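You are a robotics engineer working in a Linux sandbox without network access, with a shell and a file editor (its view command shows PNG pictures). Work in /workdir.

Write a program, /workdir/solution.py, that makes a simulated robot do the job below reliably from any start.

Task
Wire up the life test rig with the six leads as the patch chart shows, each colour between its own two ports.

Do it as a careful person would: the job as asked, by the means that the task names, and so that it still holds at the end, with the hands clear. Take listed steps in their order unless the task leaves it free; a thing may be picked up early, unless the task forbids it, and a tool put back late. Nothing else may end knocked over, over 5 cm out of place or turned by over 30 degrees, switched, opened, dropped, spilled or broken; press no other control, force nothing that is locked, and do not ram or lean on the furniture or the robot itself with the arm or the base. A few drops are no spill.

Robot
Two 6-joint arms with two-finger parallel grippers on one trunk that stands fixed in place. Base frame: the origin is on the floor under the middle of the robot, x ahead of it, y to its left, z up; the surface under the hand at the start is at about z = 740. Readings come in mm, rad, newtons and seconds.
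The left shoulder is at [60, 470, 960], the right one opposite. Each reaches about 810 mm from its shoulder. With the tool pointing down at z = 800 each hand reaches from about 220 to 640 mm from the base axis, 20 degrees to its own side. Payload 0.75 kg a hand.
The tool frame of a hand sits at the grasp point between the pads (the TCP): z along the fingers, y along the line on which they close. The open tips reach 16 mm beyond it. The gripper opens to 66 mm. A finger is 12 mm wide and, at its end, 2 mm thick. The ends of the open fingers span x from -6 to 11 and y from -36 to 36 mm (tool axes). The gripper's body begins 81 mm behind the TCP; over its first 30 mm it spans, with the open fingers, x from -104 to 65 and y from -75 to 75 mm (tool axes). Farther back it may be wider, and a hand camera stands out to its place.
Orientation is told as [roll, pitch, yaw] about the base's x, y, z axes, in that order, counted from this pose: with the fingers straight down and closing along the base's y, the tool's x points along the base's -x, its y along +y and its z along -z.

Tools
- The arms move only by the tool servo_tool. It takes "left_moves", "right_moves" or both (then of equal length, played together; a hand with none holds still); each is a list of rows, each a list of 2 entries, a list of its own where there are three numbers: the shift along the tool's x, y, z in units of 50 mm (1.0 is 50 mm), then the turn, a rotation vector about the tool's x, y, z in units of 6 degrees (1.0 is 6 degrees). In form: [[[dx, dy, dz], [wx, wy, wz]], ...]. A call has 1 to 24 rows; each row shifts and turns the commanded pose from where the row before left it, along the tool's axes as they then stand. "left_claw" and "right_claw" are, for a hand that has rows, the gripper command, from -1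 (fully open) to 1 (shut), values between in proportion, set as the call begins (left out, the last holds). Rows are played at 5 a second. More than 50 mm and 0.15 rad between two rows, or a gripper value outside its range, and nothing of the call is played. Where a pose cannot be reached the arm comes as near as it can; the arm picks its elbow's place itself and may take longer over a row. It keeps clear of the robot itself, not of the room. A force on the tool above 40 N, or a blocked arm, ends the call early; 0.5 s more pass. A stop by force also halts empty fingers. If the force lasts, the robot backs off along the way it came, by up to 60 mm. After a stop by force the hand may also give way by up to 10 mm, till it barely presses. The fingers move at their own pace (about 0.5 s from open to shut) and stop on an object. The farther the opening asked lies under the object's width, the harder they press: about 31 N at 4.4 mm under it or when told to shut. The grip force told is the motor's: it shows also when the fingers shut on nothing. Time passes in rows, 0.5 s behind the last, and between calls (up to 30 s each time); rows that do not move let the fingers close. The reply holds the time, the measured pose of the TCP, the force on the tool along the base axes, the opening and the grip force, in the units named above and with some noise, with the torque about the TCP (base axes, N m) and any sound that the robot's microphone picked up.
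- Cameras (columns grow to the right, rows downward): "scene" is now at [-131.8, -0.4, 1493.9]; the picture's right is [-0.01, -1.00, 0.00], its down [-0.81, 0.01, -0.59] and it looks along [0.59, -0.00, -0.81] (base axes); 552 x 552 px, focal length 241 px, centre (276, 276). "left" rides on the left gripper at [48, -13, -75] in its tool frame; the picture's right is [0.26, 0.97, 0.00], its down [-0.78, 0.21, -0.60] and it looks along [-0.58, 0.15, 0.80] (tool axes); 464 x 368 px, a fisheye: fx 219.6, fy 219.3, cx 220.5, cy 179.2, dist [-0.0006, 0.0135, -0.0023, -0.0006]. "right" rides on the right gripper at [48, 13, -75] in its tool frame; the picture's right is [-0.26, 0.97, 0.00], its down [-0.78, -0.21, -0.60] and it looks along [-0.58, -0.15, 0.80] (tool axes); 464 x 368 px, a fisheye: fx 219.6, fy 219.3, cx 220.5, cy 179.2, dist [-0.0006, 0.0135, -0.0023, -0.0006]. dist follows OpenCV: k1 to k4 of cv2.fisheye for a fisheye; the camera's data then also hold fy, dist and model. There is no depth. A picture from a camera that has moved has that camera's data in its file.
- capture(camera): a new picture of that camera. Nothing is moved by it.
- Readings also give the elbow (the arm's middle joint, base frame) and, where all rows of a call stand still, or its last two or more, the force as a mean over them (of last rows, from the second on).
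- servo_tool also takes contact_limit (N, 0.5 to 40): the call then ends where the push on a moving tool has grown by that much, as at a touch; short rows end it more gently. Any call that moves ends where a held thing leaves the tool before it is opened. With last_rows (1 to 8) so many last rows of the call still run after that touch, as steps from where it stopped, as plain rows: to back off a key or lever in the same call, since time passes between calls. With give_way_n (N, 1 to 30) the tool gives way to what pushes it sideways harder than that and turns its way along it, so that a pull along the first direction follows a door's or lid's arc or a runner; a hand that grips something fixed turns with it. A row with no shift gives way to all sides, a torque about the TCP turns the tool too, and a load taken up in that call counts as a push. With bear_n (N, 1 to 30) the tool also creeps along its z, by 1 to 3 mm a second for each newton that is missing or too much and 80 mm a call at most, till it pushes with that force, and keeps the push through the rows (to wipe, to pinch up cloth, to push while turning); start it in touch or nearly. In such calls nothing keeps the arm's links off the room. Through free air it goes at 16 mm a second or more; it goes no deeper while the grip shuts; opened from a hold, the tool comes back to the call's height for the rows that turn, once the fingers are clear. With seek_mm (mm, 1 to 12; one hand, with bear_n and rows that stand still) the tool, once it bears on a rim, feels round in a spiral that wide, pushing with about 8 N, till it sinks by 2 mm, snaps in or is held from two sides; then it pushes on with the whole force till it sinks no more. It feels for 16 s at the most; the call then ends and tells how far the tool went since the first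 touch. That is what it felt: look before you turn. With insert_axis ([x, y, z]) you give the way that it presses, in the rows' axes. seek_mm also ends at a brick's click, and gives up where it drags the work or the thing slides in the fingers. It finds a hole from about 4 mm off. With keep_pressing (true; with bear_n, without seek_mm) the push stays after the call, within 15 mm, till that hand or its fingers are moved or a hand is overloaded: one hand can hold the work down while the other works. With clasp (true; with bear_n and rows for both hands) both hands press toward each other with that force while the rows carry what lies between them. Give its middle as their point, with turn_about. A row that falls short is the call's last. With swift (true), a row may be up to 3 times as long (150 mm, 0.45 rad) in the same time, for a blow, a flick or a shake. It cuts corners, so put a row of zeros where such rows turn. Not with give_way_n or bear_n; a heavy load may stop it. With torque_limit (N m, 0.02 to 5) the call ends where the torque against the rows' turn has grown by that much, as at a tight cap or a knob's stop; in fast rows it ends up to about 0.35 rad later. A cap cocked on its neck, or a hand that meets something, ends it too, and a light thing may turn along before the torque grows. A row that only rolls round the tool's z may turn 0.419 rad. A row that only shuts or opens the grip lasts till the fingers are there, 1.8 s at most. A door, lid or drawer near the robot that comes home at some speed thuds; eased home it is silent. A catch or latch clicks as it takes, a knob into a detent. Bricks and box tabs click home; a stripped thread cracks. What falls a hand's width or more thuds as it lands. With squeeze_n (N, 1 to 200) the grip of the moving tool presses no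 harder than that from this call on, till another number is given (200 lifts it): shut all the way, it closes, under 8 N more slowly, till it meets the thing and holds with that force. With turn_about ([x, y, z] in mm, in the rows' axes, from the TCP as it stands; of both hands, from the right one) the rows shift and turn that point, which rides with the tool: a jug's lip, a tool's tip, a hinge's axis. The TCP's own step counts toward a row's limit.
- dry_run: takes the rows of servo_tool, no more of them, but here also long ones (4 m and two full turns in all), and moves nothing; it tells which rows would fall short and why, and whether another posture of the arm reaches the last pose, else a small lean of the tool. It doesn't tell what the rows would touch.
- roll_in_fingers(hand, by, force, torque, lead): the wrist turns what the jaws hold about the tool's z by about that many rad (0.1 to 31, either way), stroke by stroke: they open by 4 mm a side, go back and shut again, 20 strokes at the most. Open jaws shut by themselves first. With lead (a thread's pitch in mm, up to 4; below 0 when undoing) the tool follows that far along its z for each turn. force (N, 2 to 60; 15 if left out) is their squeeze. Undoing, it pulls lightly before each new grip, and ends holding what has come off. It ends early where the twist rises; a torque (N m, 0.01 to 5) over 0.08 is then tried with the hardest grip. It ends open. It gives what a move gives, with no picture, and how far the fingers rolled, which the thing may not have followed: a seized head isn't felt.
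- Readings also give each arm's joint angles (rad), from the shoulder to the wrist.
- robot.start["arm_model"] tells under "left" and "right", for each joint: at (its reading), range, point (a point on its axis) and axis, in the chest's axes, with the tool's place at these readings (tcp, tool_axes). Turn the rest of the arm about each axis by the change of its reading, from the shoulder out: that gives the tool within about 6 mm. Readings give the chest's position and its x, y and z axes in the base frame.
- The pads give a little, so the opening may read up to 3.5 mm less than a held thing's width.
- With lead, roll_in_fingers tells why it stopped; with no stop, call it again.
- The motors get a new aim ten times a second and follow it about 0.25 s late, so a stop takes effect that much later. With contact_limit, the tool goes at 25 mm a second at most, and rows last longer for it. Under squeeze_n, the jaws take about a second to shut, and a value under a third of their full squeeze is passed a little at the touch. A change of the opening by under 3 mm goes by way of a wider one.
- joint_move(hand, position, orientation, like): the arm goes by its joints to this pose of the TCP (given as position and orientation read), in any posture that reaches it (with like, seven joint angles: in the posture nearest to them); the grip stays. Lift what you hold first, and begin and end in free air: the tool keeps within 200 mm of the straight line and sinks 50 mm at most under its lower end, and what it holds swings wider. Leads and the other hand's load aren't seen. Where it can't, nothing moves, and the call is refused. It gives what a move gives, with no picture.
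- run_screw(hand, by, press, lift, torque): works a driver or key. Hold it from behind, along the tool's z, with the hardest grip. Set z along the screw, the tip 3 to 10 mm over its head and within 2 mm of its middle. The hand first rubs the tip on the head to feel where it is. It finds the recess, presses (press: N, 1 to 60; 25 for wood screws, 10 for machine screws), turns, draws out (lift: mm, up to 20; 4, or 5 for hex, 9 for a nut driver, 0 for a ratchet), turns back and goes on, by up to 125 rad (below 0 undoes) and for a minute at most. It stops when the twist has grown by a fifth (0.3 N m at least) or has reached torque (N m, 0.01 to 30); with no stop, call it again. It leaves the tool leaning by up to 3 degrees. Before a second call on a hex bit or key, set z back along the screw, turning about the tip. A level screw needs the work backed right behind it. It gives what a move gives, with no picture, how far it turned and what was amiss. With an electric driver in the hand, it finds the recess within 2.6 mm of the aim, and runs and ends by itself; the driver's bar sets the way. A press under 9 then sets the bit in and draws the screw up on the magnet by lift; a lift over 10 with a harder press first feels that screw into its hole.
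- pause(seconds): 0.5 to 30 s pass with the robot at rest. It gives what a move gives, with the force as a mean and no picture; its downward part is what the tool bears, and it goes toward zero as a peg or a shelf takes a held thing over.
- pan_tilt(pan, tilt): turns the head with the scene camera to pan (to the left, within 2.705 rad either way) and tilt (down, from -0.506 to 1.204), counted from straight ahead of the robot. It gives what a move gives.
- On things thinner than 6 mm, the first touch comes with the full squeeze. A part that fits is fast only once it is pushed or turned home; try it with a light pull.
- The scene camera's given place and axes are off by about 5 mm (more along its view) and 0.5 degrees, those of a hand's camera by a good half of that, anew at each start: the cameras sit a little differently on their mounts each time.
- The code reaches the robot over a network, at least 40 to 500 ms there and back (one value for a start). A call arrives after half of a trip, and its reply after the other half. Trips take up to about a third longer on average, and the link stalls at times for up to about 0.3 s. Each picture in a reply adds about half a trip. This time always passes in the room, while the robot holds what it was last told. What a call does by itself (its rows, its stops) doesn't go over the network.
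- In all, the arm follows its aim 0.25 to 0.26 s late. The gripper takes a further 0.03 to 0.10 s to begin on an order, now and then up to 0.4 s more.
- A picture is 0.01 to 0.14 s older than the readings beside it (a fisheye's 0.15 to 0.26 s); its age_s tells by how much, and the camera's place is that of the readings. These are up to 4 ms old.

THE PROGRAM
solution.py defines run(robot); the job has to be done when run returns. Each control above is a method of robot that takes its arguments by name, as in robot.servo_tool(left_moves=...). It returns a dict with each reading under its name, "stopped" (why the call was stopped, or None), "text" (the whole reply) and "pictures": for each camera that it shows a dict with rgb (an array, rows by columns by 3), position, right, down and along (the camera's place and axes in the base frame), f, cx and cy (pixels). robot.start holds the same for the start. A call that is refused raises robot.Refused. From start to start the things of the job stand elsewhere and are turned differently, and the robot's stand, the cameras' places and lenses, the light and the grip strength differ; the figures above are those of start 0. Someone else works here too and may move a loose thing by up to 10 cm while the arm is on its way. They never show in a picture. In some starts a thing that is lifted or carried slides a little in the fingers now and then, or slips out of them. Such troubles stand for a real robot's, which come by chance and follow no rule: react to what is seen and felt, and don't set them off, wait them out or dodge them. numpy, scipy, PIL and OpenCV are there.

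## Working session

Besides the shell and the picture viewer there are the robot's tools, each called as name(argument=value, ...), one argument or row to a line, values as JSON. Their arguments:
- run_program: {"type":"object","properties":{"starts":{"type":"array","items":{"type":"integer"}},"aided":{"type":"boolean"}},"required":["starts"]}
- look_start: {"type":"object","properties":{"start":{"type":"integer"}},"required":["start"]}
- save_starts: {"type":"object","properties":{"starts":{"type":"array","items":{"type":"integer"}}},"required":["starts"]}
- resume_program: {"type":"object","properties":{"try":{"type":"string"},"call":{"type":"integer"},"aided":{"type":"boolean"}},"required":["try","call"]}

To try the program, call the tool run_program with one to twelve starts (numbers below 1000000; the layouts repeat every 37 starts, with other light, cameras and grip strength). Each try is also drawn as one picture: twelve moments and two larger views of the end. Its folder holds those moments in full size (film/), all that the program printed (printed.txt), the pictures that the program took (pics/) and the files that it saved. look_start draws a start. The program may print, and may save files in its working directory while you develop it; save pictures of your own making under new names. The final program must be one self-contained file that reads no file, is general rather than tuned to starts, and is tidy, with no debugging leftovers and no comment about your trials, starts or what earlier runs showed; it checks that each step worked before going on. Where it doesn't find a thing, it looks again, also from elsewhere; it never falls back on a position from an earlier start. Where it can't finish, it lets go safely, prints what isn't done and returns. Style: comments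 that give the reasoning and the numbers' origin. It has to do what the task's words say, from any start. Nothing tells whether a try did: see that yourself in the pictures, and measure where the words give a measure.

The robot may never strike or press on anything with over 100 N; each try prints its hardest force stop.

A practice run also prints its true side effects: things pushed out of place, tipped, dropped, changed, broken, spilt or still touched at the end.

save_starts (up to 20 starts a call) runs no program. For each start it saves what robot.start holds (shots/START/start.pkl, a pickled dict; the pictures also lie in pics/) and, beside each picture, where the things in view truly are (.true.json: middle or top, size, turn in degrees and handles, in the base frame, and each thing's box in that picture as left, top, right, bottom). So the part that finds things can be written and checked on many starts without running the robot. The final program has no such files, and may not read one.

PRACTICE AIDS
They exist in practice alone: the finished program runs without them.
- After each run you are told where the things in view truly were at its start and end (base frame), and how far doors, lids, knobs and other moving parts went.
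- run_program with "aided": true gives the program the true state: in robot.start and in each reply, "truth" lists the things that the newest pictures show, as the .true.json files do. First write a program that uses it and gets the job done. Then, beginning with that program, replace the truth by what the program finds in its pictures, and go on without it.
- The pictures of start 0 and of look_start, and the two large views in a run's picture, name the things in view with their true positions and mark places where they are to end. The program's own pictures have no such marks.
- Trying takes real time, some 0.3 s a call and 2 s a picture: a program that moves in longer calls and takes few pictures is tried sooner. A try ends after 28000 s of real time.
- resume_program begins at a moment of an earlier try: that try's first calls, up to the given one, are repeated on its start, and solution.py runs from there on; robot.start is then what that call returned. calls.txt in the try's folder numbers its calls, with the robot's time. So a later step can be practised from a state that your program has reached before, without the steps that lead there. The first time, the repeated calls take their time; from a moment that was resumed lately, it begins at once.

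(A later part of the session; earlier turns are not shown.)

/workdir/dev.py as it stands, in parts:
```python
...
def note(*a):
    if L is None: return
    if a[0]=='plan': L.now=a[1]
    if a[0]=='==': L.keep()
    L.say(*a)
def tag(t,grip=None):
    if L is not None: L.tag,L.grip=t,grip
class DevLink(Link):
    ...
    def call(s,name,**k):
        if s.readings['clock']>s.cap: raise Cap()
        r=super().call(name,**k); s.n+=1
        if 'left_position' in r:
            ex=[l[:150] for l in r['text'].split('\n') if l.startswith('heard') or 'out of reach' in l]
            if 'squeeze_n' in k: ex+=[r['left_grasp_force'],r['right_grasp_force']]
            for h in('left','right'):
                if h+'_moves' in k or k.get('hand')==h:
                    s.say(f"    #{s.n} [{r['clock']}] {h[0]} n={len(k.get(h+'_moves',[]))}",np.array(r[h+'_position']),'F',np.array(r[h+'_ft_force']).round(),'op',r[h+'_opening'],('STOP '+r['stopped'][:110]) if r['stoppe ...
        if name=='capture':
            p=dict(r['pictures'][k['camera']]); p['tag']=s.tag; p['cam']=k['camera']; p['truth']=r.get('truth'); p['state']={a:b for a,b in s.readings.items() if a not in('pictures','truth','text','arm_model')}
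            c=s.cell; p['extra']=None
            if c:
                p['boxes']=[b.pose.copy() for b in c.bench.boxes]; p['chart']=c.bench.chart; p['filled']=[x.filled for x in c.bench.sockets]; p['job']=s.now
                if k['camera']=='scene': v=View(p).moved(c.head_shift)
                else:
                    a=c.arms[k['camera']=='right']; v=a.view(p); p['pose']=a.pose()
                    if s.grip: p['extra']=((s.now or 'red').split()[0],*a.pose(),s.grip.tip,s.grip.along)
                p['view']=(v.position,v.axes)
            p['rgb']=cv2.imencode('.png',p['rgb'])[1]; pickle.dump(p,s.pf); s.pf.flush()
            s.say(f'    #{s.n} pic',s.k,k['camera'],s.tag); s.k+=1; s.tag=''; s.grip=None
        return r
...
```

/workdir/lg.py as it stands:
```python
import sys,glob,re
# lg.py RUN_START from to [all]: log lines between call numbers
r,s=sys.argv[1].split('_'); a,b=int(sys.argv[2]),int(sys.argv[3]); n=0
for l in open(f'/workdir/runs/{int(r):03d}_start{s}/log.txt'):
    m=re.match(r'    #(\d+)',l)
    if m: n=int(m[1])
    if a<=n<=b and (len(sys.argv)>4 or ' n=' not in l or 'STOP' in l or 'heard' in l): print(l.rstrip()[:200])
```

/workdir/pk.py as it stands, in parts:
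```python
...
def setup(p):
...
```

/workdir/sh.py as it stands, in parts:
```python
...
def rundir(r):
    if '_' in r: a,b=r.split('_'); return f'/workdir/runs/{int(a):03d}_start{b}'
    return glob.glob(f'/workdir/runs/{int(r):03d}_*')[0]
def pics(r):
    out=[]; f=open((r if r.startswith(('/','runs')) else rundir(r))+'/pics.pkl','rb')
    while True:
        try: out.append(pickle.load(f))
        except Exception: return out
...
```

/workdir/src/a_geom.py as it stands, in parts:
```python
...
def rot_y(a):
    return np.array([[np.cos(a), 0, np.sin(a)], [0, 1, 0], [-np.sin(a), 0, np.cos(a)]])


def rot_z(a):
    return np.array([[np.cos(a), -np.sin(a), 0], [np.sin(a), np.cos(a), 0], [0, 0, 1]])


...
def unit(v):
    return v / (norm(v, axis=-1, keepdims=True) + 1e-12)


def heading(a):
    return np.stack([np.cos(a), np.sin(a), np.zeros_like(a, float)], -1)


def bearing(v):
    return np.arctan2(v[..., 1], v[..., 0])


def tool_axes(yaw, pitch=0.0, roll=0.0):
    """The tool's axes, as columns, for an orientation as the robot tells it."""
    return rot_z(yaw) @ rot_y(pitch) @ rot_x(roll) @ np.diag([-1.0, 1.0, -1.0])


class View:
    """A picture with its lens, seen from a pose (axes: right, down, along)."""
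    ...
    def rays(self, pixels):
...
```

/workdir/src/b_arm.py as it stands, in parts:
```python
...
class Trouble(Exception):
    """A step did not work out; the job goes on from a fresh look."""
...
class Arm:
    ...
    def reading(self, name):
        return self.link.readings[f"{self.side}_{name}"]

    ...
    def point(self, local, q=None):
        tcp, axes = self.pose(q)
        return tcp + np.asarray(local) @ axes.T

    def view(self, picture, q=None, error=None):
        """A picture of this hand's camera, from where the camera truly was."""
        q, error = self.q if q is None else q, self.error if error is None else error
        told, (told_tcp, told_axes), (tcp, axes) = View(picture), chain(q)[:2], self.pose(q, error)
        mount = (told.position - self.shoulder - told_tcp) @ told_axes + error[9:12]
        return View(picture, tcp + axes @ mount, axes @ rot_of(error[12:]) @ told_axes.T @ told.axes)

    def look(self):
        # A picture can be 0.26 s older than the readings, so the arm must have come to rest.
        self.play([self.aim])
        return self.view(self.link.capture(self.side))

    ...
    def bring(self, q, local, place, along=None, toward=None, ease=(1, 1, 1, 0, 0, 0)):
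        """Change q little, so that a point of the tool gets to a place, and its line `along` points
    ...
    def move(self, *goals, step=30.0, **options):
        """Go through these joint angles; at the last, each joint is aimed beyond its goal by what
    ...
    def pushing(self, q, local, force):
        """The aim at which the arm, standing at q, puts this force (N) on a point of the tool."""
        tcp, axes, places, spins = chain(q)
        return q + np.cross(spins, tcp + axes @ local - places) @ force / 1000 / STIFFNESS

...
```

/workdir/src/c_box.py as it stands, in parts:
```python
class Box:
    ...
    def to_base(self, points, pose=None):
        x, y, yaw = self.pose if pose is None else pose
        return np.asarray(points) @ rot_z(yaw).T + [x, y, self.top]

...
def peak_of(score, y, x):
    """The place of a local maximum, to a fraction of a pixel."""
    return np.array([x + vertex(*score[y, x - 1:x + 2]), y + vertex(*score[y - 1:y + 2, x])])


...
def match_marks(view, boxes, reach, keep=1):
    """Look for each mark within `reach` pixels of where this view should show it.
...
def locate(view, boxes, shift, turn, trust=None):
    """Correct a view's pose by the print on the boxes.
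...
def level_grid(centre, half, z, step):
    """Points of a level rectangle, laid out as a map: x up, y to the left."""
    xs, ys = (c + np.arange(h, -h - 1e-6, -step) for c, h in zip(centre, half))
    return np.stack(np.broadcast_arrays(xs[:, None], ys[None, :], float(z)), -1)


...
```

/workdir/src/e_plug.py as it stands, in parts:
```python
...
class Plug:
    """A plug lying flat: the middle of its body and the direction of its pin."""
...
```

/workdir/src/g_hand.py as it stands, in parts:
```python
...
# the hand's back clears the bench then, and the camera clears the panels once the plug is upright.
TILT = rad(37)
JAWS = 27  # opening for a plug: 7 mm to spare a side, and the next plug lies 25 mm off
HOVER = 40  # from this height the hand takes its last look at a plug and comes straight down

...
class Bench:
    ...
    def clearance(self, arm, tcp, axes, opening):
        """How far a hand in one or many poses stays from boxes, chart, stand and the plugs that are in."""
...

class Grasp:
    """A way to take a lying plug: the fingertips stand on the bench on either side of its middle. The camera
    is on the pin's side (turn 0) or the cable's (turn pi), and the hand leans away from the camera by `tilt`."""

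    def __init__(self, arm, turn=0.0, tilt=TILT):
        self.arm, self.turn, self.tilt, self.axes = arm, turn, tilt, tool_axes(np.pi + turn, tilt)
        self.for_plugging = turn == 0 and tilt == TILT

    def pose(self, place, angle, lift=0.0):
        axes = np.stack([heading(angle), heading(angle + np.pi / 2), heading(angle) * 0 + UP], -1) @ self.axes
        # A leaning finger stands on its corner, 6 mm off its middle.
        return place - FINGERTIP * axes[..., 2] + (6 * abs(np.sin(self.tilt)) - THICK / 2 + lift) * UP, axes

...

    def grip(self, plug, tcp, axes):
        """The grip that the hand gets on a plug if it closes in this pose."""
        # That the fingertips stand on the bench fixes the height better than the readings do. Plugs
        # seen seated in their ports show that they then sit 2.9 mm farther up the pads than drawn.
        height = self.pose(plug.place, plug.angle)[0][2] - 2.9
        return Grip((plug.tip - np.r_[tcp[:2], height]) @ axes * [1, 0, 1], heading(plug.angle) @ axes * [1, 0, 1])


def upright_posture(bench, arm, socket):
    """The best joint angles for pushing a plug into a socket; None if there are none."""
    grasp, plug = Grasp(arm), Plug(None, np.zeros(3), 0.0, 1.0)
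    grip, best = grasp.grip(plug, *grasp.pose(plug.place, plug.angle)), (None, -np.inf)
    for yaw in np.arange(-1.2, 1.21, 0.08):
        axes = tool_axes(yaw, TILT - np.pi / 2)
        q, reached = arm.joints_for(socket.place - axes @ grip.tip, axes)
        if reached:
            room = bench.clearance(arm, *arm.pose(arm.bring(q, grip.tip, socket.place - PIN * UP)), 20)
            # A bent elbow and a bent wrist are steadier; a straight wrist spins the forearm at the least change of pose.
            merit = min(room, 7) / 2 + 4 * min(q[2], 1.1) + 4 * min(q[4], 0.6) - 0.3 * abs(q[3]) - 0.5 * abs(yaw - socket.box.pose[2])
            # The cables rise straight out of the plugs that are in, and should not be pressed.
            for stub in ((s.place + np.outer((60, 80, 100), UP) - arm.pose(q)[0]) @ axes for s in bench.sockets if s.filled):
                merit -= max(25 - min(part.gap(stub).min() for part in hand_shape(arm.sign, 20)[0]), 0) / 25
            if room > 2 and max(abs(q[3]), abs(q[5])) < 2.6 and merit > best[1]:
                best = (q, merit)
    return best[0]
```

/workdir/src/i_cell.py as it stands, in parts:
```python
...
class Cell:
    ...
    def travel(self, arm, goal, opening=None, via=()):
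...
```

```bash
cd /workdir && cat st_drift.py; python st_drift.py 28 | tail -20; python lg.py 28_43 55 135 all | cut -c1-170
```

```text
from pk import *
run=sys.argv[1]; ALL=[]
for d in sorted(glob.glob(f'runs/{int(run):03d}_*')):
    r=run+'_'+d.split('start')[1]; Q=pecks(r); i=0; rows={'left':[],'right':[]}
    for l in open(d+'/log.txt'):
        w=l.replace('(',' ').replace(')',' ').split()
        if l.startswith('  miss'): miss=np.array(w[1:4],float)
        if l.startswith('  entry'): entry=np.array(w[1:4],float); m0=miss
        if l.startswith('PECK'):
            q=Q[i]; i+=1; p=q['p']; tcp,ax=p['pose']; yaw=bearing(ax[:,2]); tip=tcp+ax@p['extra'][3]
            ray=bearing(tip-p['view'][0]); sh=np.array([60,470*(1 if p['cam']=='left' else -1),960]); b=bearing(tip-sh)
            target=-rot_z(ray)@q['guess']; dr=rot_z(yaw)@np.r_[entry[:2]-m0[:2],0]-target
            dr=dr@rot_z(b); rows[p['cam']].append((-dr[0],dr[1],entry[2],m0[2],q['ok'],norm((tip-sh)[:2]),*(np.r_[m0[:2],0]@rot_z(b-yaw))[:2]))
    for s,R in rows.items():
        R=np.array(R); 
        if len(R):
            ALL+=list(R); k=R[:,2]>-2.5
            print(r,s[0],len(R),'inward,turn',R[k,:2].mean(0),'sd',R[k,:2].std(0),'| miss',R[:,6:].mean(0),R[:,6:].std(0))
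A=np.array(ALL); k=A[:,2]>-2.5
print(A[k,:2].mean(0),A[k,:2].std(0)); 
for a,b in((0,5),(5,7),(7,10),(10,13),(13,30)):
    s=k&(A[:,3]>=a)&(A[:,3]<b); print('h',a,b,s.sum(),A[s,:2].mean(0),A[s,:2].std(0))
for a,b in((0,520),(520,570),(570,620),(620,670),(670,900)):
    s=k&(A[:,5]>=a)&(A[:,5]<b); print('r',a,b,s.sum(),A[s,:2].mean(0),A[s,:2].std(0))
28_44 r 8 inward,turn [1.39 0.01] sd [0.46 0.2 ] | miss [0.22 0.31] [0.54 0.57]
28_45 l 12 inward,turn [0.69 1.17] sd [0.45 0.52] | miss [ 0.09 -0.4 ] [0.58 0.39]
28_45 r 5 inward,turn [0.89 0.38] sd [0.45 0.37] | miss [-0.03  0.07] [0.34 0.14]
28_46 l 13 inward,turn [0.79 0.89] sd [0.58 1.  ] | miss [0.01 0.19] [0.67 0.66]
28_46 r 14 inward,turn [ 0.98 -0.01] sd [0.43 0.32] | miss [0.14 0.  ] [0.44 0.64]
28_47 l 7 inward,turn [0.93 1.02] sd [0.51 0.71] | miss [-0.15  0.29] [0.54 0.37]
28_47 r 20 inward,turn [1.1  0.21] sd [0.52 0.7 ] | miss [0.25 0.  ] [0.52 0.52]
28_48 l 10 inward,turn [0.92 0.74] sd [0.35 0.33] | miss [0.04 0.01] [0.31 0.36]
28_48 r 6 inward,turn [0.94 0.35] sd [0.33 0.71] | miss [0.1  0.07] [0.58 0.42]
[0.87 0.6 ] [0.6  0.81]
h 0 5 22 [0.88 0.39] [0.59 0.81]
h 5 7 36 [1.   0.43] [0.5  0.73]
h 7 10 88 [0.97 0.55] [0.47 0.77]
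h 10 13 76 [0.83 0.72] [0.63 0.88]
h 13 30 35 [0.55 0.75] [0.78 0.79]
r 0 520 30 [1.04 0.85] [0.52 0.94]
r 520 570 44 [0.78 0.65] [0.63 0.74]
r 570 620 119 [0.95 0.63] [0.61 0.81]
r 620 670 52 [0.71 0.39] [0.58 0.79]
r 670 900 12 [0.67 0.38] [0.3  0.57]
    #55 pic 11 right inspect
inspect right (304 -17.8 746) [[(307 -12.5) 1.38 0.95] [(223 21.5) 1.41 0.65]]
staging 40.35
plan black lead in battery NEG left (307 -12.5) 1.38 0.17 [(304 342) -2.36 left]
    #56 [137.3] r n=20 (290 -495 1023) F (10.0 -1.00 4.0) op 66.00
    #57 [143.1] l n=24 (307 6.0 943) F (-7.0 15.0 -3.0) op 26.90
    #58 [145.0] l n=5 (309 -17.4 795) F (-9.0 18.0 3.0) op 26.90
    #59 [146.1] l n=1 (309 -17.6 794) F (-8.0 16.0 3.0) op 26.90
    #60 pic 12 left hover
hover [[(-1.80 0.61) 0.01 0.94]]
    #61 [148.1] l n=2 (307 -21.3 774) F (-8.0 18.0 3.0) op 26.90
    #62 [149.3] l n=2 (305 -18.9 763) F (2.00 -5.0 4.0) op 26.90
    #63 [150.8] l n=3 (308 -20.2 756) F (-13.0 23.0 12.0) op 26.40
    #64 [151.8] l n=1 (308 -20.5 756) F (1.00 -2.00 4.0) op 27.40
touch (0.77 -1.90 -0.78)
    #65 [153.1] l n=1 (308 -20.5 756) F (-1.00 -1.00 2.00) op 12.00
landing 123.54
    #66 [157.0] l n=15 (273 52 1192) F (1.00 1.00 -7.0) op 12.00
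    #67 [161.2] l n=16 (573 434 1194) F (-18.0 1.00 -14.0) op 12.00
    #68 [166.3] l n=21 (345 375 799) F (3.0 -0.00 5.0) op 12.00
    #69 [167.9] l n=4 (306 345 775) F (2.00 -1.00 6.0) op 11.90
    #70 [169.0] l n=1 (307 342 764) F (-6.0 4.0 6.0) op 11.90
    #71 [170.6] l n=4 (309 342 754) F (3.0 -1.00 19.0) op 11.90
    #72 [171.8] l n=1 (309 342 754) F (-5.0 3.0 8.0) op 11.90
touch (-1.57 3.7 -1.23)
    #73 [172.8] l n=1 (309 341 755) F (-3.0 0.00 4.0) op 26.90
    #74 [174.5] l n=4 (308 344 797) F (8.0 -3.0 -8.0) op 26.90
== black
    #75 [177.7] l n=11 (336 342 879) F (-0.00 1.00 -8.0) op 65.90
    #76 [178.7] l n=1 (336 342 880) F (2.00 -0.00 -6.0) op 65.90
    #77 pic 13 left inspect
inspect left (304 342 746) [[(306 347) -2.23 0.95] [(220 300) 0.52 0.66] [(220 275) 0.53 0.53]]
plan black lead in battery NEG left (306 347) -2.23 0.65 None
    #78 [183.7] l n=13 (307 357 792) F (3.0 -0.00 5.0) op 27.20
    #79 [184.8] l n=1 (306 357 791) F (2.00 -0.00 5.0) op 27.20
    #80 pic 14 left hover
hover [[(-1.22 0.18) -0.01 0.94]]
    #81 [186.9] l n=2 (306 359 772) F (-6.0 0.00 6.0) op 27.20
    #82 [188.0] l n=1 (306 358 761) F (-5.0 0.00 5.0) op 27.20
    #83 [189.5] l n=3 (306 358 750) F (-11.0 3.0 16.0) op 27.40
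    #84 [190.6] l n=1 (306 358 750) F (-5.0 -0.00 5.0) op 27.50
touch (-0.28 0.50 -2.43)
    #85 [191.9] l n=1 (306 358 750) F (-0.00 1.00 5.0) op 11.90
    #86 [193.0] l n=1 (306 358 750) F (-0.00 2.00 6.0) op 11.90
    #87 pic 15 left grip
grip (27.0 0.00 29.0) (26.7 -1.91 28.8) (0.80 0.00 0.60) 3.26
landing 213.38
land at (464 462 746)
    #88 [199.5] l n=22 (273 371 1201) F (1.00 1.00 -6.0) op 11.90
    #89 [201.7] l n=6 (382 487 1200) F (-7.0 -1.00 -7.0) op 11.90
insert (-0.79 0.69 1.59 1.44 0.64 -1.94)
    #90 [207.6] l n=24 (548 139 853) F (2.00 -3.0 4.0) op 11.90
    #91 [208.6] l n=1 (548 140 852) F (1.00 -2.00 4.0) op 11.90
    #92 pic 16 left black
  marks 9 2
sight goal (-1.16 -0.50 0.24) tip (27.6 -0.07 29.5) 5.71 off (-1.47 -5.1 8.3)
  miss (-3.4 -3.6) 8.33
    #93 [211.8] l n=6 (548 143 851) F (6.0 -5.0 -1.00) op 11.90
  miss (-2.44 -0.52) 7.02
    #94 [213.8] l n=6 (552 143 853) F (2.00 -2.00 1.00) op 11.90
  miss (0.37 0.02) 9.32
    #95 [215.7] l n=5 (550 145 843) F (-3.0 1.00 9.0) op 11.90
  entry (0.33 1.22 -0.65)
    #96 [217.0] l n=2 (550 145 843) F (0.00 -3.0 11.0) op 11.90
  push 6.00 (0.63 1.17 -0.91)
    #97 [218.2] l n=2 (551 145 842) F (3.0 -4.0 13.0) op 11.90
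  push 9.00 (1.68 0.90 -1.78)
    #98 [219.6] l n=2 (551 145 834) F (6.0 -1.00 12.0) op 11.90
  push 12.00 (1.19 0.99 -9.6)
    #99 [220.8] l n=2 (551 144 829) F (2.00 3.0 18.0) op 11.90  [heard: snap]
  push 15.00 (1.25 0.81 -14.2)
    #100 [222.1] l n=2 (551 144 829) F (-2.00 2.00 26.0) op 11.90
  push 17.00 (1.52 0.42 -14.4)
    #101 [223.3] l n=2 (551 144 829) F (-2.00 2.00 3.0) op 11.80
    #102 [224.4] l n=1 (551 144 829) F (-3.0 2.00 2.00) op 11.80
    #103 pic 17 left black
  marks 7 2
PECK 0 True 14.38 seen (0.90 0.39 -14.4) (-0.50 -0.00 0.00) standing 0.02
    #104 [226.3] l n=1 (551 144 829) F (-1.00 2.00 3.0) op 11.80
    #105 [227.7] l n=1 (550 144 829) F (-3.0 4.0 1.00) op 21.90
    #106 [229.7] l n=5 (516 141 866) F (9.0 -9.0 -7.0) op 21.90
== black
    #107 [235.3] l n=23 (495 478 876) F (-1.00 -0.00 4.0) op 65.70
    #108 [236.3] l n=1 (494 478 874) F (-8.0 -0.00 1.00) op 65.70
    #109 pic 18 left inspect
inspect left (464 462 746) [[(416 381) 1.79 0.70]]
staging 237.43
plan black lead in counter COM left (416 381) 1.79 0.17 [(324 322) -2.62 left]
    #110 [242.5] l n=17 (419 376 800) F (2.00 -0.00 5.0) op 26.40
    #111 [243.5] l n=1 (419 376 800) F (2.00 -1.00 4.0) op 26.40
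    #112 pic 19 left hover
hover [[(0.72 1.40) 0.11 0.70]]
    #113 [245.8] l n=2 (416 376 775) F (-1.00 -0.00 4.0) op 26.40
    #114 [246.9] l n=1 (418 378 765) F (-9.0 3.0 4.0) op 26.40
    #115 [248.3] l n=3 (420 377 757) F (-0.00 2.00 16.0) op 26.00
    #116 [249.5] l n=1 (420 377 757) F (-0.00 -1.00 8.0) op 26.50
touch (-0.30 -2.78 0.23)
    #117 [250.7] l n=1 (422 377 758) F (2.00 1.00 5.0) op 12.00
    #118 [256.5] l n=24 (367 346 855) F (2.00 -0.00 5.0) op 11.90
    #119 [257.9] l n=2 (366 345 795) F (1.00 1.00 4.0) op 11.90
    #120 [259.4] l n=3 (330 322 778) F (9.0 -4.0 -6.0) op 11.90
    #121 [260.8] l n=2 (325 323 761) F (3.0 -1.00 5.0) op 11.90
    #122 [262.3] l n=3 (325 324 754) F (-18.0 9.0 23.0) op 11.90
    #123 [263.3] l n=1 (325 324 754) F (2.00 1.00 13.0) op 11.90
touch (0.53 -0.73 -0.97)
    #124 [264.6] l n=1 (325 324 754) F (-5.0 2.00 5.0) op 26.70
    #125 [266.3] l n=4 (328 323 797) F (-2.00 1.00 -9.0) op 26.70
== black
    #126 [269.0] l n=9 (359 322 878) F (0.00 2.00 -7.0) op 65.80
    #127 [270.0] l n=1 (360 322 880) F (-2.00 0.00 -7.0) op 65.80
    #128 pic 20 left inspect
inspect left (324 322 746) [[(323 327) -2.85 0.92]]
plan black lead in counter COM left (323 327) -2.85 0.65 None
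    #129 [273.7] l n=8 (332 333 793) F (-10.0 2.00 3.0) op 27.00
    #130 [274.7] l n=1 (332 333 793) F (-7.0 1.00 2.00) op 27.00
    #131 pic 21 left hover
hover [[(0.30 0.10) 0.00 0.91]]
    #132 [276.8] l n=2 (330 335 772) F (3.0 -2.00 4.0) op 27.00
    #133 [277.9] l n=1 (327 334 759) F (-8.0 3.0 4.0) op 27.00
    #134 [279.3] l n=3 (329 333 750) F (-12.0 3.0 12.0) op 27.30
    #135 [280.4] l n=1 (329 333 750) F (-3.0 3.0 8.0) op 27.30
touch (0.81 0.59 -2.62)
```

```bash
cd /workdir && cp -r src src_028 && cat > src/h_held.py <<'EOF'
def held_edges(near, on_edge):
    """Stretches of a held plug's outline, as seen from the side `near` of the fingers' middle plane.

    Points count along the plug from its tip, across it, and toward the camera; the body's edges are
    rounded by about 1 mm. Gives the points and a weight for each stretch; the pin's weigh most.
    """
    edges = [((0, -0.7, 0), (0, 0.7, 0), 1.2)]
    for side in (-1, 1):
        for s, across, weight in ((-14.5, (2, 5), 1.5), (-43.7, (4, 5.3), 0.5)):
            edges.append((*[(s, side * t, 8.3 - t if on_edge else 6) for t in across], weight))
        rim = (8.1 * side, 0) if on_edge else (6.1 * side, -5 * side * near)
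        edges += [((a, *rim), (b, *rim), 0.5) for a, b in ((-16, -22), (-24, -32), (-35, -42))]
        edges += [((a, 1.7 * side, 0), (b, 1.7 * side, 0), 1.0) for a, b in ((-2, -5.5), (-5.5, -9))]
        edges += [((-1.6, 1.6 * side, 0), (-0.2, 0.7 * side, 0), 0.8), ((-46, 3.3 * side, 0), (-53, 2.6 * side, 0), 0.3)]
    return np.array([np.linspace(a, b, 5) for a, b, _ in edges]), np.array([edge[2] for edge in edges])


class Grip:
    """A plug in the fingers: its pin's tip in the tool's axes, and its angle to the tool's z."""

    def __init__(self, tip, lean, on_edge=False):
        self.tip, self.lean, self.on_edge = np.array(tip, float), lean, on_edge
        self.view, self.slopes = None, []

    @property
    def along(self):
        return rot_y(self.lean)[:, 2]

    def frame(self, lean):
        return np.array([rot_y(lean)[:, 2], [0, 1, 0], rot_y(lean)[:, 0]])

    def take(self, view, tcp, axes):
        """Keep a picture. The camera rides on the hand, so all pictures show the plug at one place,
        each before another background."""
        self.view = View(view.picture, (view.position - tcp) @ axes, axes.T @ view.axes)
        light = cv2.GaussianBlur(20 * np.sqrt(view.rgb.astype(np.float32) + 4), (0, 0), 0.7)
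        self.slopes = [[cv2.Sobel(light, cv2.CV_32F, 1 - k, k) / 8 for k in (0, 1)], *self.slopes[:2]]

    def measure(self, slack, pivot, hinge):
        """Fit the outline to the pictures. The plug may lie off by `slack` along and across itself, and
        be pivoted by up to `pivot` about the point `hinge` mm behind its tip. Gives the outline's contrast."""
        points, weights = held_edges(np.sign((self.view.position - self.tip)[1]), self.on_edge)
        step, pivots = 0.3 if slack[0] > 3 else 0.2, np.arange(-pivot, pivot + 0.01, 0.03)
        shifts = level_grid((0, 0), step * np.round(np.add(slack, step) / step), 0, step)
        tips = [self.tip + hinge * (self.frame(self.lean + turn)[0] - self.along) for turn in pivots]
        scores = np.zeros((len(pivots), *shifts.shape[:2]))
        ages = 0.6 ** np.arange(len(self.slopes))
        for score, tip, turn in zip(scores, tips, pivots):
            outline = tip + points @ self.frame(self.lean + turn)
            lines = unit(self.view.pixels(outline[:, -1]) - self.view.pixels(outline[:, 0]))
            pixels = self.view.pixels(outline.reshape(-1, 3) + shifts.reshape(-1, 1, 3) @ self.frame(self.lean)).astype(np.float32)
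            for slopes, share in zip(self.slopes, ages / ages.sum()):
                # Slopes are averaged with their signs, so that print behind the plug cancels out.
                right, down = (cv2.remap(slope, pixels, None, cv2.INTER_LINEAR).reshape(-1, *points.shape).mean(2) for slope in slopes)
                contrast = np.sqrt(norm(right * lines[:, 1:] - down * lines[:, :1], axis=2) + 1) @ weights / weights.sum()
                score += share * contrast.reshape(score.shape)
        likely = scores * (1 - 0.04 * np.sum((shifts[..., :2] / slack) ** 2, -1) - 0.04 * (pivots[:, None, None] / min(pivot + 0.01, 0.25)) ** 2)
        inner = likely[:, 1:-1, 1:-1]
        k, y, x = np.add(np.unravel_index(inner.argmax(), inner.shape), (0, 1, 1))
        self.tip = tips[k] + (shifts[0, 0] - step * np.r_[peak_of(scores[k], y, x)[::-1], 0]) @ self.frame(self.lean)
        self.lean += pivots[k]
        return float(scores[k, y, x])
EOF
python - <<'EOF'
import numpy as np
along=np.array([.8,0,.6]); print(np.cross([0,1,0],along)); a=np.arctan2(.8,.6)
R=np.array([[np.cos(a), 0, np.sin(a)], [0, 1, 0], [-np.sin(a), 0, np.cos(a)]]); print(R[:,2],R[:,0])
EOF
cat mkins.py; sed -n 1,30p st_peck.py
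```

```text
[ 0.6  0.  -0.8]
[0.8 0.  0.6] [ 0.6  0.  -0.8]
from pk import *
# dataset of insertions: grip picture, first sight, pecks with seen goal
D=[]
for run in sys.argv[1:]:
  for d in sorted(glob.glob(f'runs/{int(run):03d}_*')):
    r=run+'_'+d.split('start')[1]; P=pics(r); Q=pecks(r); i=0; cur=None
    for l in open(d+'/log.txt'):
        m=re.match(r'    #(\d+) pic (\d+)',l)
        if m: k=int(m[2])
        w=l.replace('(',' ').replace(')',' ').split()
        if l.startswith('touch'): touch=np.array(w[1:4],float)
        if l.startswith('grip '): cur=dict(run=r,k=k,grip=P[k],touch=touch,sight=None,pecks=[],fit0=np.array(w[4:7],float),swept=False)
        if 'swept' in l: cur['swept']=True
        if l.startswith('sight goal') and cur['sight'] is None: cur['sight']=P[k]; cur['fit1']=np.array(w[6:9],float); cur['goal']=np.array(w[2:5],float); D.append(cur)
        if l.startswith('  entry'): entry=np.array(w[1:4],float)
        if l.startswith('PECK'):
            q=Q[i]; i+=1
            if cur['swept']: continue
            p,v,box,port,loc=setup(q['p'])
            q['goal']=None if not loc else v.position+v.axes@loc[0].axes.T@(box.port(port)-loc[0].position)
            q['entry']=entry; q['port']=box.port(port); del q['p0']; cur['pecks'].append(q)
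pickle.dump(D,open('ins.pkl','wb')); print(len(D),sum(len(x['pecks']) for x in D))
import sys,glob,re,numpy as np
def vec(s): return np.array(list(map(float,s.split())))
R=[]
for run in sys.argv[1:]:
  for d in sorted(glob.glob(f'/workdir/runs/{int(run):03d}_*')):
    cur=None
    for l in open(d+'/log.txt'):
        if l.startswith('plan'): side=l.split()[6][0]; what=' '.join(l.split()[4:6]); n=0
        if l.startswith('insert'): post=vec(re.search(r'\((.*?)\)',l)[1])
        if l.startswith('  miss'): miss=vec(re.search(r'\((.*?)\)',l)[1]); n+=1
        if l.startswith('  entry'): cur=dict(d=d[-10:],side=side,what=what,miss=miss,entry=vec(re.search(r'\((.*?)\)',l)[1]),push=[],n=n,post=post); n=0
        if l.startswith('  push') and cur: cur['push'].append(vec(re.search(r'\((.*?)\)',l)[1]))
        if l.startswith('PECK'):
            w=l.split(); cur.update(k=int(w[1]),ok=w[2]=='True',depth=float(w[3]),stand=float(w[-1])); R.append(cur)
        if l.startswith('  touch says'): R[-1]['says']=float(l.split()[-1])
if __name__=='__main__':
  np.set_printoptions(precision=1,suppress=True,linewidth=200,sign=' ')
  for r in R:
    if r['k']==0: print(r['d'],r['side'],r['what'][:9].ljust(9),r['n'],r['miss'],r['entry'],'ok' if r['ok'] else 'XX',' '.join('%.0f'%-p[2] for p in r['push']),'| st %.1f'%r['stand'],r.get('says',''))
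  for s in 'lr':
    D=np.array([r['entry'][:2]-r['miss'] for r in R if r['side']==s and r['entry'][2]>-1.5]); print(s,len(D),np.median(D,0),D.std(0))
```

```bash
cd /workdir && python - <<'EOF'
import re
s=open('src/h_held.py').read()
s=s.replace("""        step, pivots = 0.3 if slack[0] > 3 else 0.2, np.arange(-pivot, pivot + 0.01, 0.03)
""","""        step, pivots = 0.3 if slack[0] > 3 else 0.2, np.arange(-pivot, pivot + 0.01, 0.03)
        # A kinked cable can hold a lying plug's tail up, but hardly its pin.
        pivots = pivots[(self.lean + pivots > LEAN - 0.46) & (self.lean + pivots < LEAN + 0.16)]
""")
open('src/h_held.py','w').write(s)

s=open('src/g_hand.py').read()
s=s.replace("""TILT = rad(37)
""","""TILT = rad(37)
LEAN = np.pi / 2 - TILT  # between such a plug and the fingers
""")
a=s.index('class Grip:'); b=s.index('class Grasp:')
s=s[:a]+s[b:]
s=s.replace("""    def grip(self, plug, tcp, axes):
        \"\"\"The grip that the hand gets on a plug if it closes in this pose.\"\"\"
        # That the fingertips stand on the bench fixes the height better than the readings do. Plugs
        # seen seated in their ports show that they then sit 2.9 mm farther up the pads than drawn.
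        height = self.pose(plug.place, plug.angle)[0][2] - 2.9
        return Grip((plug.tip - np.r_[tcp[:2], height]) @ axes * [1, 0, 1], heading(plug.angle) @ axes * [1, 0, 1])
""","""    def grip(self, plug, tcp, axes, lift=0.0):
        \"\"\"The grip that the hand gets on a plug if it closes in this pose, `lift` above the bench.\"\"\"
        # That the fingertips stand on the bench fixes the height better than the readings do. Plugs
        # seen seated in their ports show that they then sit 2.9 mm farther up the pads than drawn.
        height, along = self.pose(plug.place, plug.angle, lift)[0][2] - 2.9, heading(plug.angle) @ axes
        return Grip((plug.tip - np.r_[tcp[:2], height]) @ axes * [1, 0, 1], np.arctan2(along[0], along[2]))
""")
s=s.replace("""def upright_posture(bench, arm, socket):
    \"\"\"The best joint angles for pushing a plug into a socket; None if there are none.\"\"\"
    grasp, plug = Grasp(arm), Plug(None, np.zeros(3), 0.0, 1.0)
    grip, best = grasp.grip(plug, *grasp.pose(plug.place, plug.angle)), (None, -np.inf)
    for yaw in np.arange(-1.2, 1.21, 0.08):
        axes = tool_axes(yaw, TILT - np.pi / 2)
""","""def upright_posture(bench, arm, socket, grip=None):
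    \"\"\"The best joint angles for pushing a plug into a socket; None if there are none.\"\"\"
    grasp, plug = Grasp(arm), Plug(None, np.zeros(3), 0.0, 1.0)
    grip, best = grip or grasp.grip(plug, *grasp.pose(plug.place, plug.angle)), (None, -np.inf)
    for yaw in np.arange(-1.2, 1.21, 0.08):
        axes = tool_axes(yaw, -np.arcsin(grip.upright[0]))
""")
open('src/g_hand.py','w').write(s)

s=open('src/h_held.py').read()
s=s.replace("""    @property
    def along(self):
        return rot_y(self.lean)[:, 2]

    def frame(self, lean):
""","""    @property
    def upright(self):
        \"\"\"The line of the tool that is to point straight down: the plug's, as far as the camera clears the panel.\"\"\"
        return self.frame(min(self.lean, LEAN + 0.03))[0]

    @staticmethod
    def frame(lean):
""").replace("(self.frame(self.lean + turn)[0] - self.along)","(self.frame(self.lean + turn) - self.frame(self.lean))[0]")
open('src/h_held.py','w').write(s)
EOF
cat > src/j_insert.py <<'EOF'
# ---------------------------------------------------------------------------
# Plugging in. A port takes the pin from about 1.5 mm off, and a joint that is
# asked for a small step sticks and then slips by more than that. So turn and
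# elbow are set above the panel, and the shoulder alone brings the pin down.
# ---------------------------------------------------------------------------
SHOULDER = np.eye(6)[1]
ABOVE = 12.0  # height of the pin for looking and lining up; the arm's height scatters by 3 mm
BESIDE = 11.0  # from a port's middle to the plain panel: its ring has a radius of 7 mm
# How far the shoulder's aim lies above that of a descent, for it to stand and to rise.
STANDING, RISING = 0.018, 0.04


class PinGuess:
    """How far the pin may truly be from where it seems, ahead of the camera and to its left. The camera sees
    the panel at 23 degrees, so that a pixel is 1.3 mm ahead and 0.5 mm across. Each miss narrows that down."""

    def __init__(self, ray):
        self.axes, self.offsets = rot_z(bearing(ray)), level_grid((0, 0), (6, 3), 0, 0.25)
        self.odds = (1 + np.sum((self.offsets[..., :2] / [2.6, 1.2]) ** 2, -1)) ** -3

    def best(self):
        # The port's mouth and the scatter of a descent together spread a try over about 1 mm.
        return self.axes @ self.offsets.reshape(-1, 3)[ndimage.gaussian_filter(self.odds, 4, mode="constant").argmax()]

    def missed(self, seeming):
        """Take in that the pin stood on the panel when it seemed to be this far from the port."""
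        apart = norm((seeming @ self.axes + self.offsets)[..., :2], axis=-1)
        self.odds *= 1 - 0.85 * np.exp(-(apart / 1.4) ** 4)


class Insertion:
    """The way of a held plug into a socket. `goal` is the socket's place as this arm's readings count."""

    def __init__(self, cell, arm, socket, grip):
        self.cell, self.arm, self.socket, self.grip, self.goal = cell, arm, socket, grip, socket.place
        self.posture = self.choose_posture()
        self.lead = LEAD[1].copy()  # aim less reading: after a stroke, and for the shoulder after a descent
        # While the shoulder goes down, the elbow slips inward and the turn follows the roll of the forearm.
        self.drift = rot_z(bearing(self.goal - arm.shoulder)) @ [-0.9, 0.6 + 0.5 * np.sign(self.posture[3]), 0]
        self.eye = None  # the camera's place in the latest picture
        self.snaps = cell.link.snaps

    def choose_posture(self):
        posture = upright_posture(self.cell.bench, self.arm, self.socket, self.grip)
        if posture is None or not LEAN - 0.4 < self.grip.lean < LEAN + 0.14:
            raise Trouble("the plug sits askew in the fingers")
        return posture

    def tip(self, q=None):
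        return self.arm.point(self.grip.tip, q)

    def depth(self):
        return (self.goal - self.tip())[2]

    def snapped(self):
        return self.cell.link.snaps > self.snaps

    def swung(self, q, height):
        """These joint angles with the shoulder turned so that the pin is this high above the panel."""
        tip = self.tip(q)
        return q + SHOULDER * (tip[2] - self.goal[2] - height) / norm((tip - self.arm.shoulder)[:2])

    def over(self, place, height):
        """Joint angles with the plug upright over a place on the panel."""
        return self.swung(self.arm.bring(self.posture, self.grip.tip, place, self.grip.upright, -UP, (1, 1, 1, 0.3, 1, 1)), height)

    def beside(self):
        """The places on the panel to either side of the port, as far as the hand has room there."""
        across = BESIDE * self.arm.pose(self.posture)[1][:, 1]
        places = [self.goal + across * self.arm.sign, self.goal - across * self.arm.sign]
        rooms = [min(self.cell.bench.clearance(self.arm, *self.arm.pose(self.over(place, 0)), 14), 6) for place in places]
        return [place for room, place in sorted(zip(rooms, places), key=lambda pair: -pair[0]) if room > 0 or room == max(rooms)]

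    def play(self, way, **options):
        stopped = self.arm.play(way, **options)
        if self.arm.reading("opening") < 8:
            raise Trouble("the plug slipped out of the fingers")
        return stopped

    def approach(self, via=()):
        self.cell.travel(self.arm, self.over(self.beside()[0], ABOVE + 3), via=via)
        self.lead[1] = np.clip(self.arm.lead[1, 1], -0.016, 0.0)
        self.snaps = self.cell.link.snaps
        self.sight()
        self.measure((5, 1.5), 0.3, 20)
        self.straighten()

    def sight(self):
        """Take a picture and place the port by the print round it. The plug is in the same picture, so that the
        arm's own errors drop out."""
        tag(self.socket.colour, self.grip)
        view, box, goal = self.arm.look(), self.socket.box, None
        for boxes, shift, turn in ((self.cell.bench.boxes, 2, 0.015), ([box], 3, 0.03), (self.cell.bench.boxes, 4, 0.04)):
            located = locate(view, boxes, shift, turn, box)
            if located and sum(match[0] is box for match in located[1]) >= 2:
                goal = view.position + view.axes @ located[0].axes.T @ (self.socket.place - located[0].position)
                break
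        else:
            # With the rest of the print hidden, the port's own ring will do.
            for _, mark, pixel, correlation in match_marks(view, [box], 14):
                if norm(mark - box.ports[self.socket.name]) < 2 and correlation > 0.75:
                    ray = view.rays(pixel)
                    goal = view.position + ray * (ray @ (self.goal - view.position))
                    note("  ring only", correlation)
        if goal is None or norm(goal - self.socket.place) > 9:
            note("  unseen", goal)
            self.cell.jolted = True
            raise Trouble("the panel is not where it was")
        self.goal, self.eye = goal, view.position
        self.grip.take(view, *self.arm.pose())

    def measure(self, *freedom):  # DEV
        contrast = self.grip.measure(*freedom)  # DEV
        note("sight goal", self.goal - self.socket.place, "tip", self.grip.tip, self.grip.lean - LEAN, contrast, "off", self.off(self.tip()))  # DEV

    def off(self, p):  # DEV
        return (p - self.goal) @ rot_z(bearing(self.arm.pose()[1][:, 2]))  # DEV

    def straighten(self):
        """Set the plug upright if it has turned out to lean by more than the port forgives."""
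        if norm(self.arm.pose()[1] @ self.grip.upright + UP) > 0.09:
            note("  straighten")
            self.posture = self.choose_posture()
            self.arm.move(self.swung(self.arm.q, ABOVE + 3), self.over(self.tip() * [1, 1, 0] + self.goal[2] * UP, ABOVE + 3), step=10)
            self.sight()

    def feel(self):
        """Set the pin on the panel beside the port. A picture tells the direction to its tip but hardly the
        distance; now the tip is where that line meets the panel. Gives False if it stands on something else."""
        grip = self.grip
        for place in self.beside():
            self.line_up(place, 2.5)
            self.lower(5)
            if self.depth() > 2.5:
                self.lower(4)
            self.sight()
            self.measure((3, 1), 0.15, 20)
            farther = norm(self.tip() - self.eye) * self.depth() / (self.tip() - self.eye)[2]
            note("FEEL", farther)
            # A cable under the pin makes it seem 10 mm farther.
            if -13 < farther < 6:
                grip.tip += farther * unit(grip.tip - grip.view.position)
                self.measure((1, 0.6), 0.12, 0)
                grip.tip += (grip.tip - grip.view.position) * self.depth() / (self.tip() - self.eye)[2]
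                self.straighten()
                return True
        return False

    def line_up(self, target, tolerance=0.7):
        """Set turn and elbow so that the shoulder will swing the pin on to a place on the panel.

        A stroke that is run again ends within about 0.7 mm of the same place, so it is repeated
        with its end corrected by a part of what it missed.
        """
        arm, back, target = self.arm, np.array([-0.014, 0, -0.026, 0, 0, 0]), target - self.drift
        for k in range(7):
            miss = self.tip(self.swung(arm.q, 0)) - target
            note("  miss", self.off(miss + self.goal)[:2], -self.depth())
            if norm(miss[:2]) < tolerance + 0.15 * k and self.depth() < -3:
                return
            want = self.swung(arm.bring(arm.q, self.grip.tip, target), ABOVE - 2)
            if k:
                self.lead[[0, 2]] = np.clip(self.lead + 0.65 * (want - arm.q), LEAD[1] - 0.02, LEAD[1] + 0.02)[[0, 2]]
            aim = np.r_[(want + self.lead)[:3] - STANDING * SHOULDER[:3], arm.aim[3:]]
            first = aim + SHOULDER * np.interp(want[1] - arm.q[1], (-0.006, -0.003, 0.008, 0.012), (STANDING - RISING, 0, 0, STANDING))
            # The pin leaves the panel before it moves along it.
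            lift = [arm.aim + SHOULDER * (first - arm.aim)] * (self.depth() > -3)
            if self.play(lift + [first + back] * 2 + [aim + back * t for t in (0.55, 0.3, 0.1, 0)]):
                self.cell.jolted = True
                raise Trouble("the hand met something")
        if norm((self.tip(self.swung(arm.q, 0)) - target)[:2]) > 4:
            raise Trouble("something holds the hand off the port")

    def lower(self, force):
        """Bring the pin down by the shoulder alone, till it presses with about this force. Gives how far
        the aims lie from the joints but for that force."""
        arm = self.arm
        aim = arm.aim.copy()
        aim[1] = arm.pushing(self.swung(arm.q, min(-self.depth(), 0)), self.grip.tip, -force * UP)[1] + self.lead[1]
        rest = arm.aim - arm.q
        self.play([arm.aim + (aim - arm.aim) * t for t in (0.45, 0.65, 0.8, 0.9, 1)])
        rest[1] = self.lead[1]
        note("  entry", self.off(self.tip()))
        return rest

    def push(self, rest, drift):
        """Push, harder step by step, till the plug snaps in (at about 9 N) or sinks no more.

        A plug pivots in the fingers, and jams in the port once it leans. So the hand is held over the port:
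        where it entered, but for the share `drift` of its offset, which is put down to the plug's lean.
        """
        arm, force, trim = self.arm, 6.0, 0.0
        forward = unit(arm.pose()[1][:, 2] * [1, 1, 0])
        entry = (self.tip() - self.goal) @ forward
        for _ in range(8):
            before, tip, snapped = self.depth(), self.tip(), self.snapped()
            miss = entry * np.interp(before, (3, 7), (1, 1 - drift)) - (tip - self.goal) @ forward
            trim = np.clip(trim + 0.6 * miss, -2.5, 2.5) if before > 2 else 0.0
            place = tip - 3 * UP * (before > 1.5) + (miss + trim) * forward
            aim = arm.pushing(arm.bring(arm.q, self.grip.tip, place, self.grip.upright, -UP, np.ones(6)), self.grip.tip, -force * UP)
            stopped = self.play(list(np.linspace(arm.aim, aim + rest - [0, 0, 0.004, 0, 0, 0], 3)[1:]))
            note("  push", force, self.off(self.tip()), stopped or "")
            if snapped or stopped or not -2 < self.depth() < PIN + 4:
                return
            if self.snapped():
                force = max(force + 2, 11)
            # The rim's funnel may still guide a pin that has sunk into it; the plain panel does not.
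            elif self.depth() < before + 0.8 and force >= (6 if self.depth() < 0.4 else 12 if self.depth() < 3 else 15):
                return
            else:
                force = min(force + 3, 15)

    def ease(self):
        """Stop pressing, and hold the plug so lightly for a moment that the port sets it straight."""
        self.play([self.arm.rest()] * 2)
        try:
            self.play([self.arm.aim] * 4, opening=0, squeeze_n=1.5)
        finally:
            self.arm.play([self.arm.aim] * 2, opening=0, squeeze_n=200)
        note("  eased", self.off(self.tip()))

    def pull(self):
        """Draw the pin straight out. Gives False if the plug holds against a light pull."""
        arm = self.arm
        self.play([arm.rest()] * 2)
        # An aim 26 mm above the soft arm pulls with 10 to 15 N.
        for _ in range(3):
            if self.depth() > -4:
                above = np.r_[self.tip()[:2], self.goal[2] + ABOVE]
                arm.move(arm.bring(arm.q, self.grip.tip, above, self.grip.upright, -UP, np.ones(6)), step=6)
                note("  pull", self.off(self.tip()))
        return self.depth() < 8

    def sweep(self):
        """Wipe cables off the port with the pin: to either side, then away from the arm. Each stroke
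        passes 5 mm beside the hole, and ends where the plug's body clears what it has pushed."""
        arm, outward = self.arm, unit((self.goal - self.arm.shoulder) * [1, 1, 0])
        for turn in (np.pi / 2, -np.pi / 2, 0):
            way, beside = rot_z(turn) @ outward, -5 * (outward if turn else np.cross(UP, outward))
            self.line_up(self.goal + beside - 6 * way, 1.5)
            self.lower(2)
            if self.depth() < 2:
                stroke = [arm.bring(arm.q, self.grip.tip, self.tip() + length * way) for length in range(4, 27, 4)]
                self.play([arm.aim + q - arm.q for q in stroke if self.cell.bench.clearance(arm, *arm.pose(q), 12) > 0] or [arm.aim])
                note("  swept", self.off(self.tip()))
            arm.move(self.swung(arm.q, ABOVE))

    def standing(self):
        """How far the plug's body stands above the panel, given that its pin is in the port."""
        self.sight()
        self.measure((5, 1), 0.09, 20)
        ray = self.tip() - self.eye
        return PIN + self.eye[2] + ray[2] * norm((self.goal - self.eye)[:2]) / norm(ray[:2]) - self.goal[2]

    def peck(self, guess):
        """Try the likeliest place for the port. Gives how deep the pin went."""
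        self.line_up(self.goal - guess.best())
        rest = self.lower(3)
        entry = self.tip() - self.goal
        self.push(rest, 0.4)
        for _ in range(2):
            if not self.snapped() and 5 < self.depth() < PIN + 4:
                self.ease()
                self.push(rest, 0.0)
        note("PECK", 0, self.snapped(), self.depth(), "seen", entry @ guess.axes, guess.best() @ guess.axes, 0)
        if -2 < self.depth() < 3:
            guess.missed(entry)
        return self.depth()

    def run(self):
        guess, sweeps, trust = PinGuess(self.tip() - self.eye), 0, 0
        for _ in range(8):
            if not trust and not self.feel():
                depth = -np.inf
            else:
                depth, trust = self.peck(guess), (trust or 3) - 1
            if self.snapped():
                return self.release()
            if -2 < depth < 3:
                continue
            # Neither on the panel nor home: the plug has shifted in the fingers, or a cable is in the way.
            if not self.pull():
                standing = self.standing()
                note("FAST", standing)
                if standing < 2.5:
                    return self.release()
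                self.ease()
                self.pull()
                break
            if not -2 < depth < 7.5:
                if sweeps == 2 or depth > PIN + 4:
                    break
                self.sweep()
                sweeps += 1
            trust = 0
            self.sight()
            self.measure((5, 1), 0.3, 29)
            self.straighten()
        self.arm.move(self.swung(self.arm.q, ABOVE))
        raise Trouble("the plug does not go in")

    def release(self):
        arm = self.arm
        self.socket.filled = True
        self.play([arm.rest()])
        note("standing", self.standing())  # DEV
        arm.play([arm.aim], opening=22)
        self.cell.held = None
        # The fingers leave along themselves, so that they slide out from under the cable.
        tcp, axes = arm.pose()
        arm.move(arm.bring(arm.q, np.zeros(3), tcp - 40 * axes[:, 2] + 15 * UP), step=15)
EOF
sed -i "s/s.grip.tip,s.grip.along)/s.grip.tip.copy(),s.grip.lean)/" dev.py
cat > t_ring.py <<'EOF'
from pk import *
for r in('28_37','28_40','28_48'):
    P=pics(r)
    for l in open(rundir(r)+'/log.txt'):
        m=re.match(r'    #(\d+) pic (\d+)',l)
        if m: k=int(m[2])
        if l.startswith('  unseen'):
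            p,v,box,port,loc=setup(P[k]); out=[]
            for _,mark,pixel,c in match_marks(v,[box],14):
                ray=v.rays(pixel); pl=box.to_base(mark); out.append((norm(mark-box.ports[port]).round(1),round(c,2),(v.position+ray*(ray@(pl-v.position))-pl).round(1)))
            print(r,k,out)
EOF
python t_ring.py
```

```text
28_37 72 [(np.float64(37.3), 0.93, array([-0.6,  1.5, -1.9])), (np.float64(0.1), 0.96, array([-0.9,  1.5, -1.9])), (np.float64(21.4), 0.63, array([-1.1,  1.2, -1.6]))]
28_37 86 [(np.float64(37.3), 0.92, array([-0.7,  1.3, -2.1])), (np.float64(0.1), 0.97, array([-0.9,  1.6, -2. ])), (np.float64(21.4), 0.64, array([-1.1,  1.2, -1.7]))]
28_37 100 [(np.float64(37.3), 0.91, array([-0.5,  2.3, -2.2])), (np.float64(0.1), 0.96, array([-0.8,  2.2, -2.2])), (np.float64(21.4), 0.66, array([-0.9,  1.9, -1.8]))]
28_37 114 [(np.float64(37.3), 0.84, array([-0.7,  1.8, -2.3])), (np.float64(42.2), 0.64, array([-2.4,  2.3, -2.8])), (np.float64(0.1), 0.95, array([-1.1,  1.7, -2.3])), (np.float64(21.4), 0.68, array([-1.3,  1.4, -2. ]))]
28_37 128 [(np.float64(37.3), 0.91, array([-0.8,  1.6, -2.5])), (np.float64(0.1), 0.95, array([-1.1,  1.6, -2.5]))]
28_40 99 [(np.float64(92.2), 0.78, array([-0.5,  0.9,  0.1])), (np.float64(37.3), 0.86, array([ 0. ,  0.8, -0.1])), (np.float64(21.4), 0.89, array([-0. ,  0.9, -0.3]))]
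28_40 113 [(np.float64(92.2), 0.76, array([-0.7,  1.7,  0.5])), (np.float64(37.3), 0.79, array([0.2, 1.6, 0.1])), (np.float64(84.2), 0.68, array([-0.5,  0.4, -0.3])), (np.float64(0.1), 0.87, array([-0. ,  2.3, -0.9])), (np.float64(21.4), 0.9, array([ 0.3,  1.3, -0.2]))]
28_48 105 [(np.float64(37.3), 0.93, array([ 1. , -0.3,  2. ])), (np.float64(42.2), 0.95, array([ 1.4, -0.1,  1.8]))]
28_48 122 [(np.float64(37.3), 0.78, array([ 1. , -0. ,  1.8]))]
```

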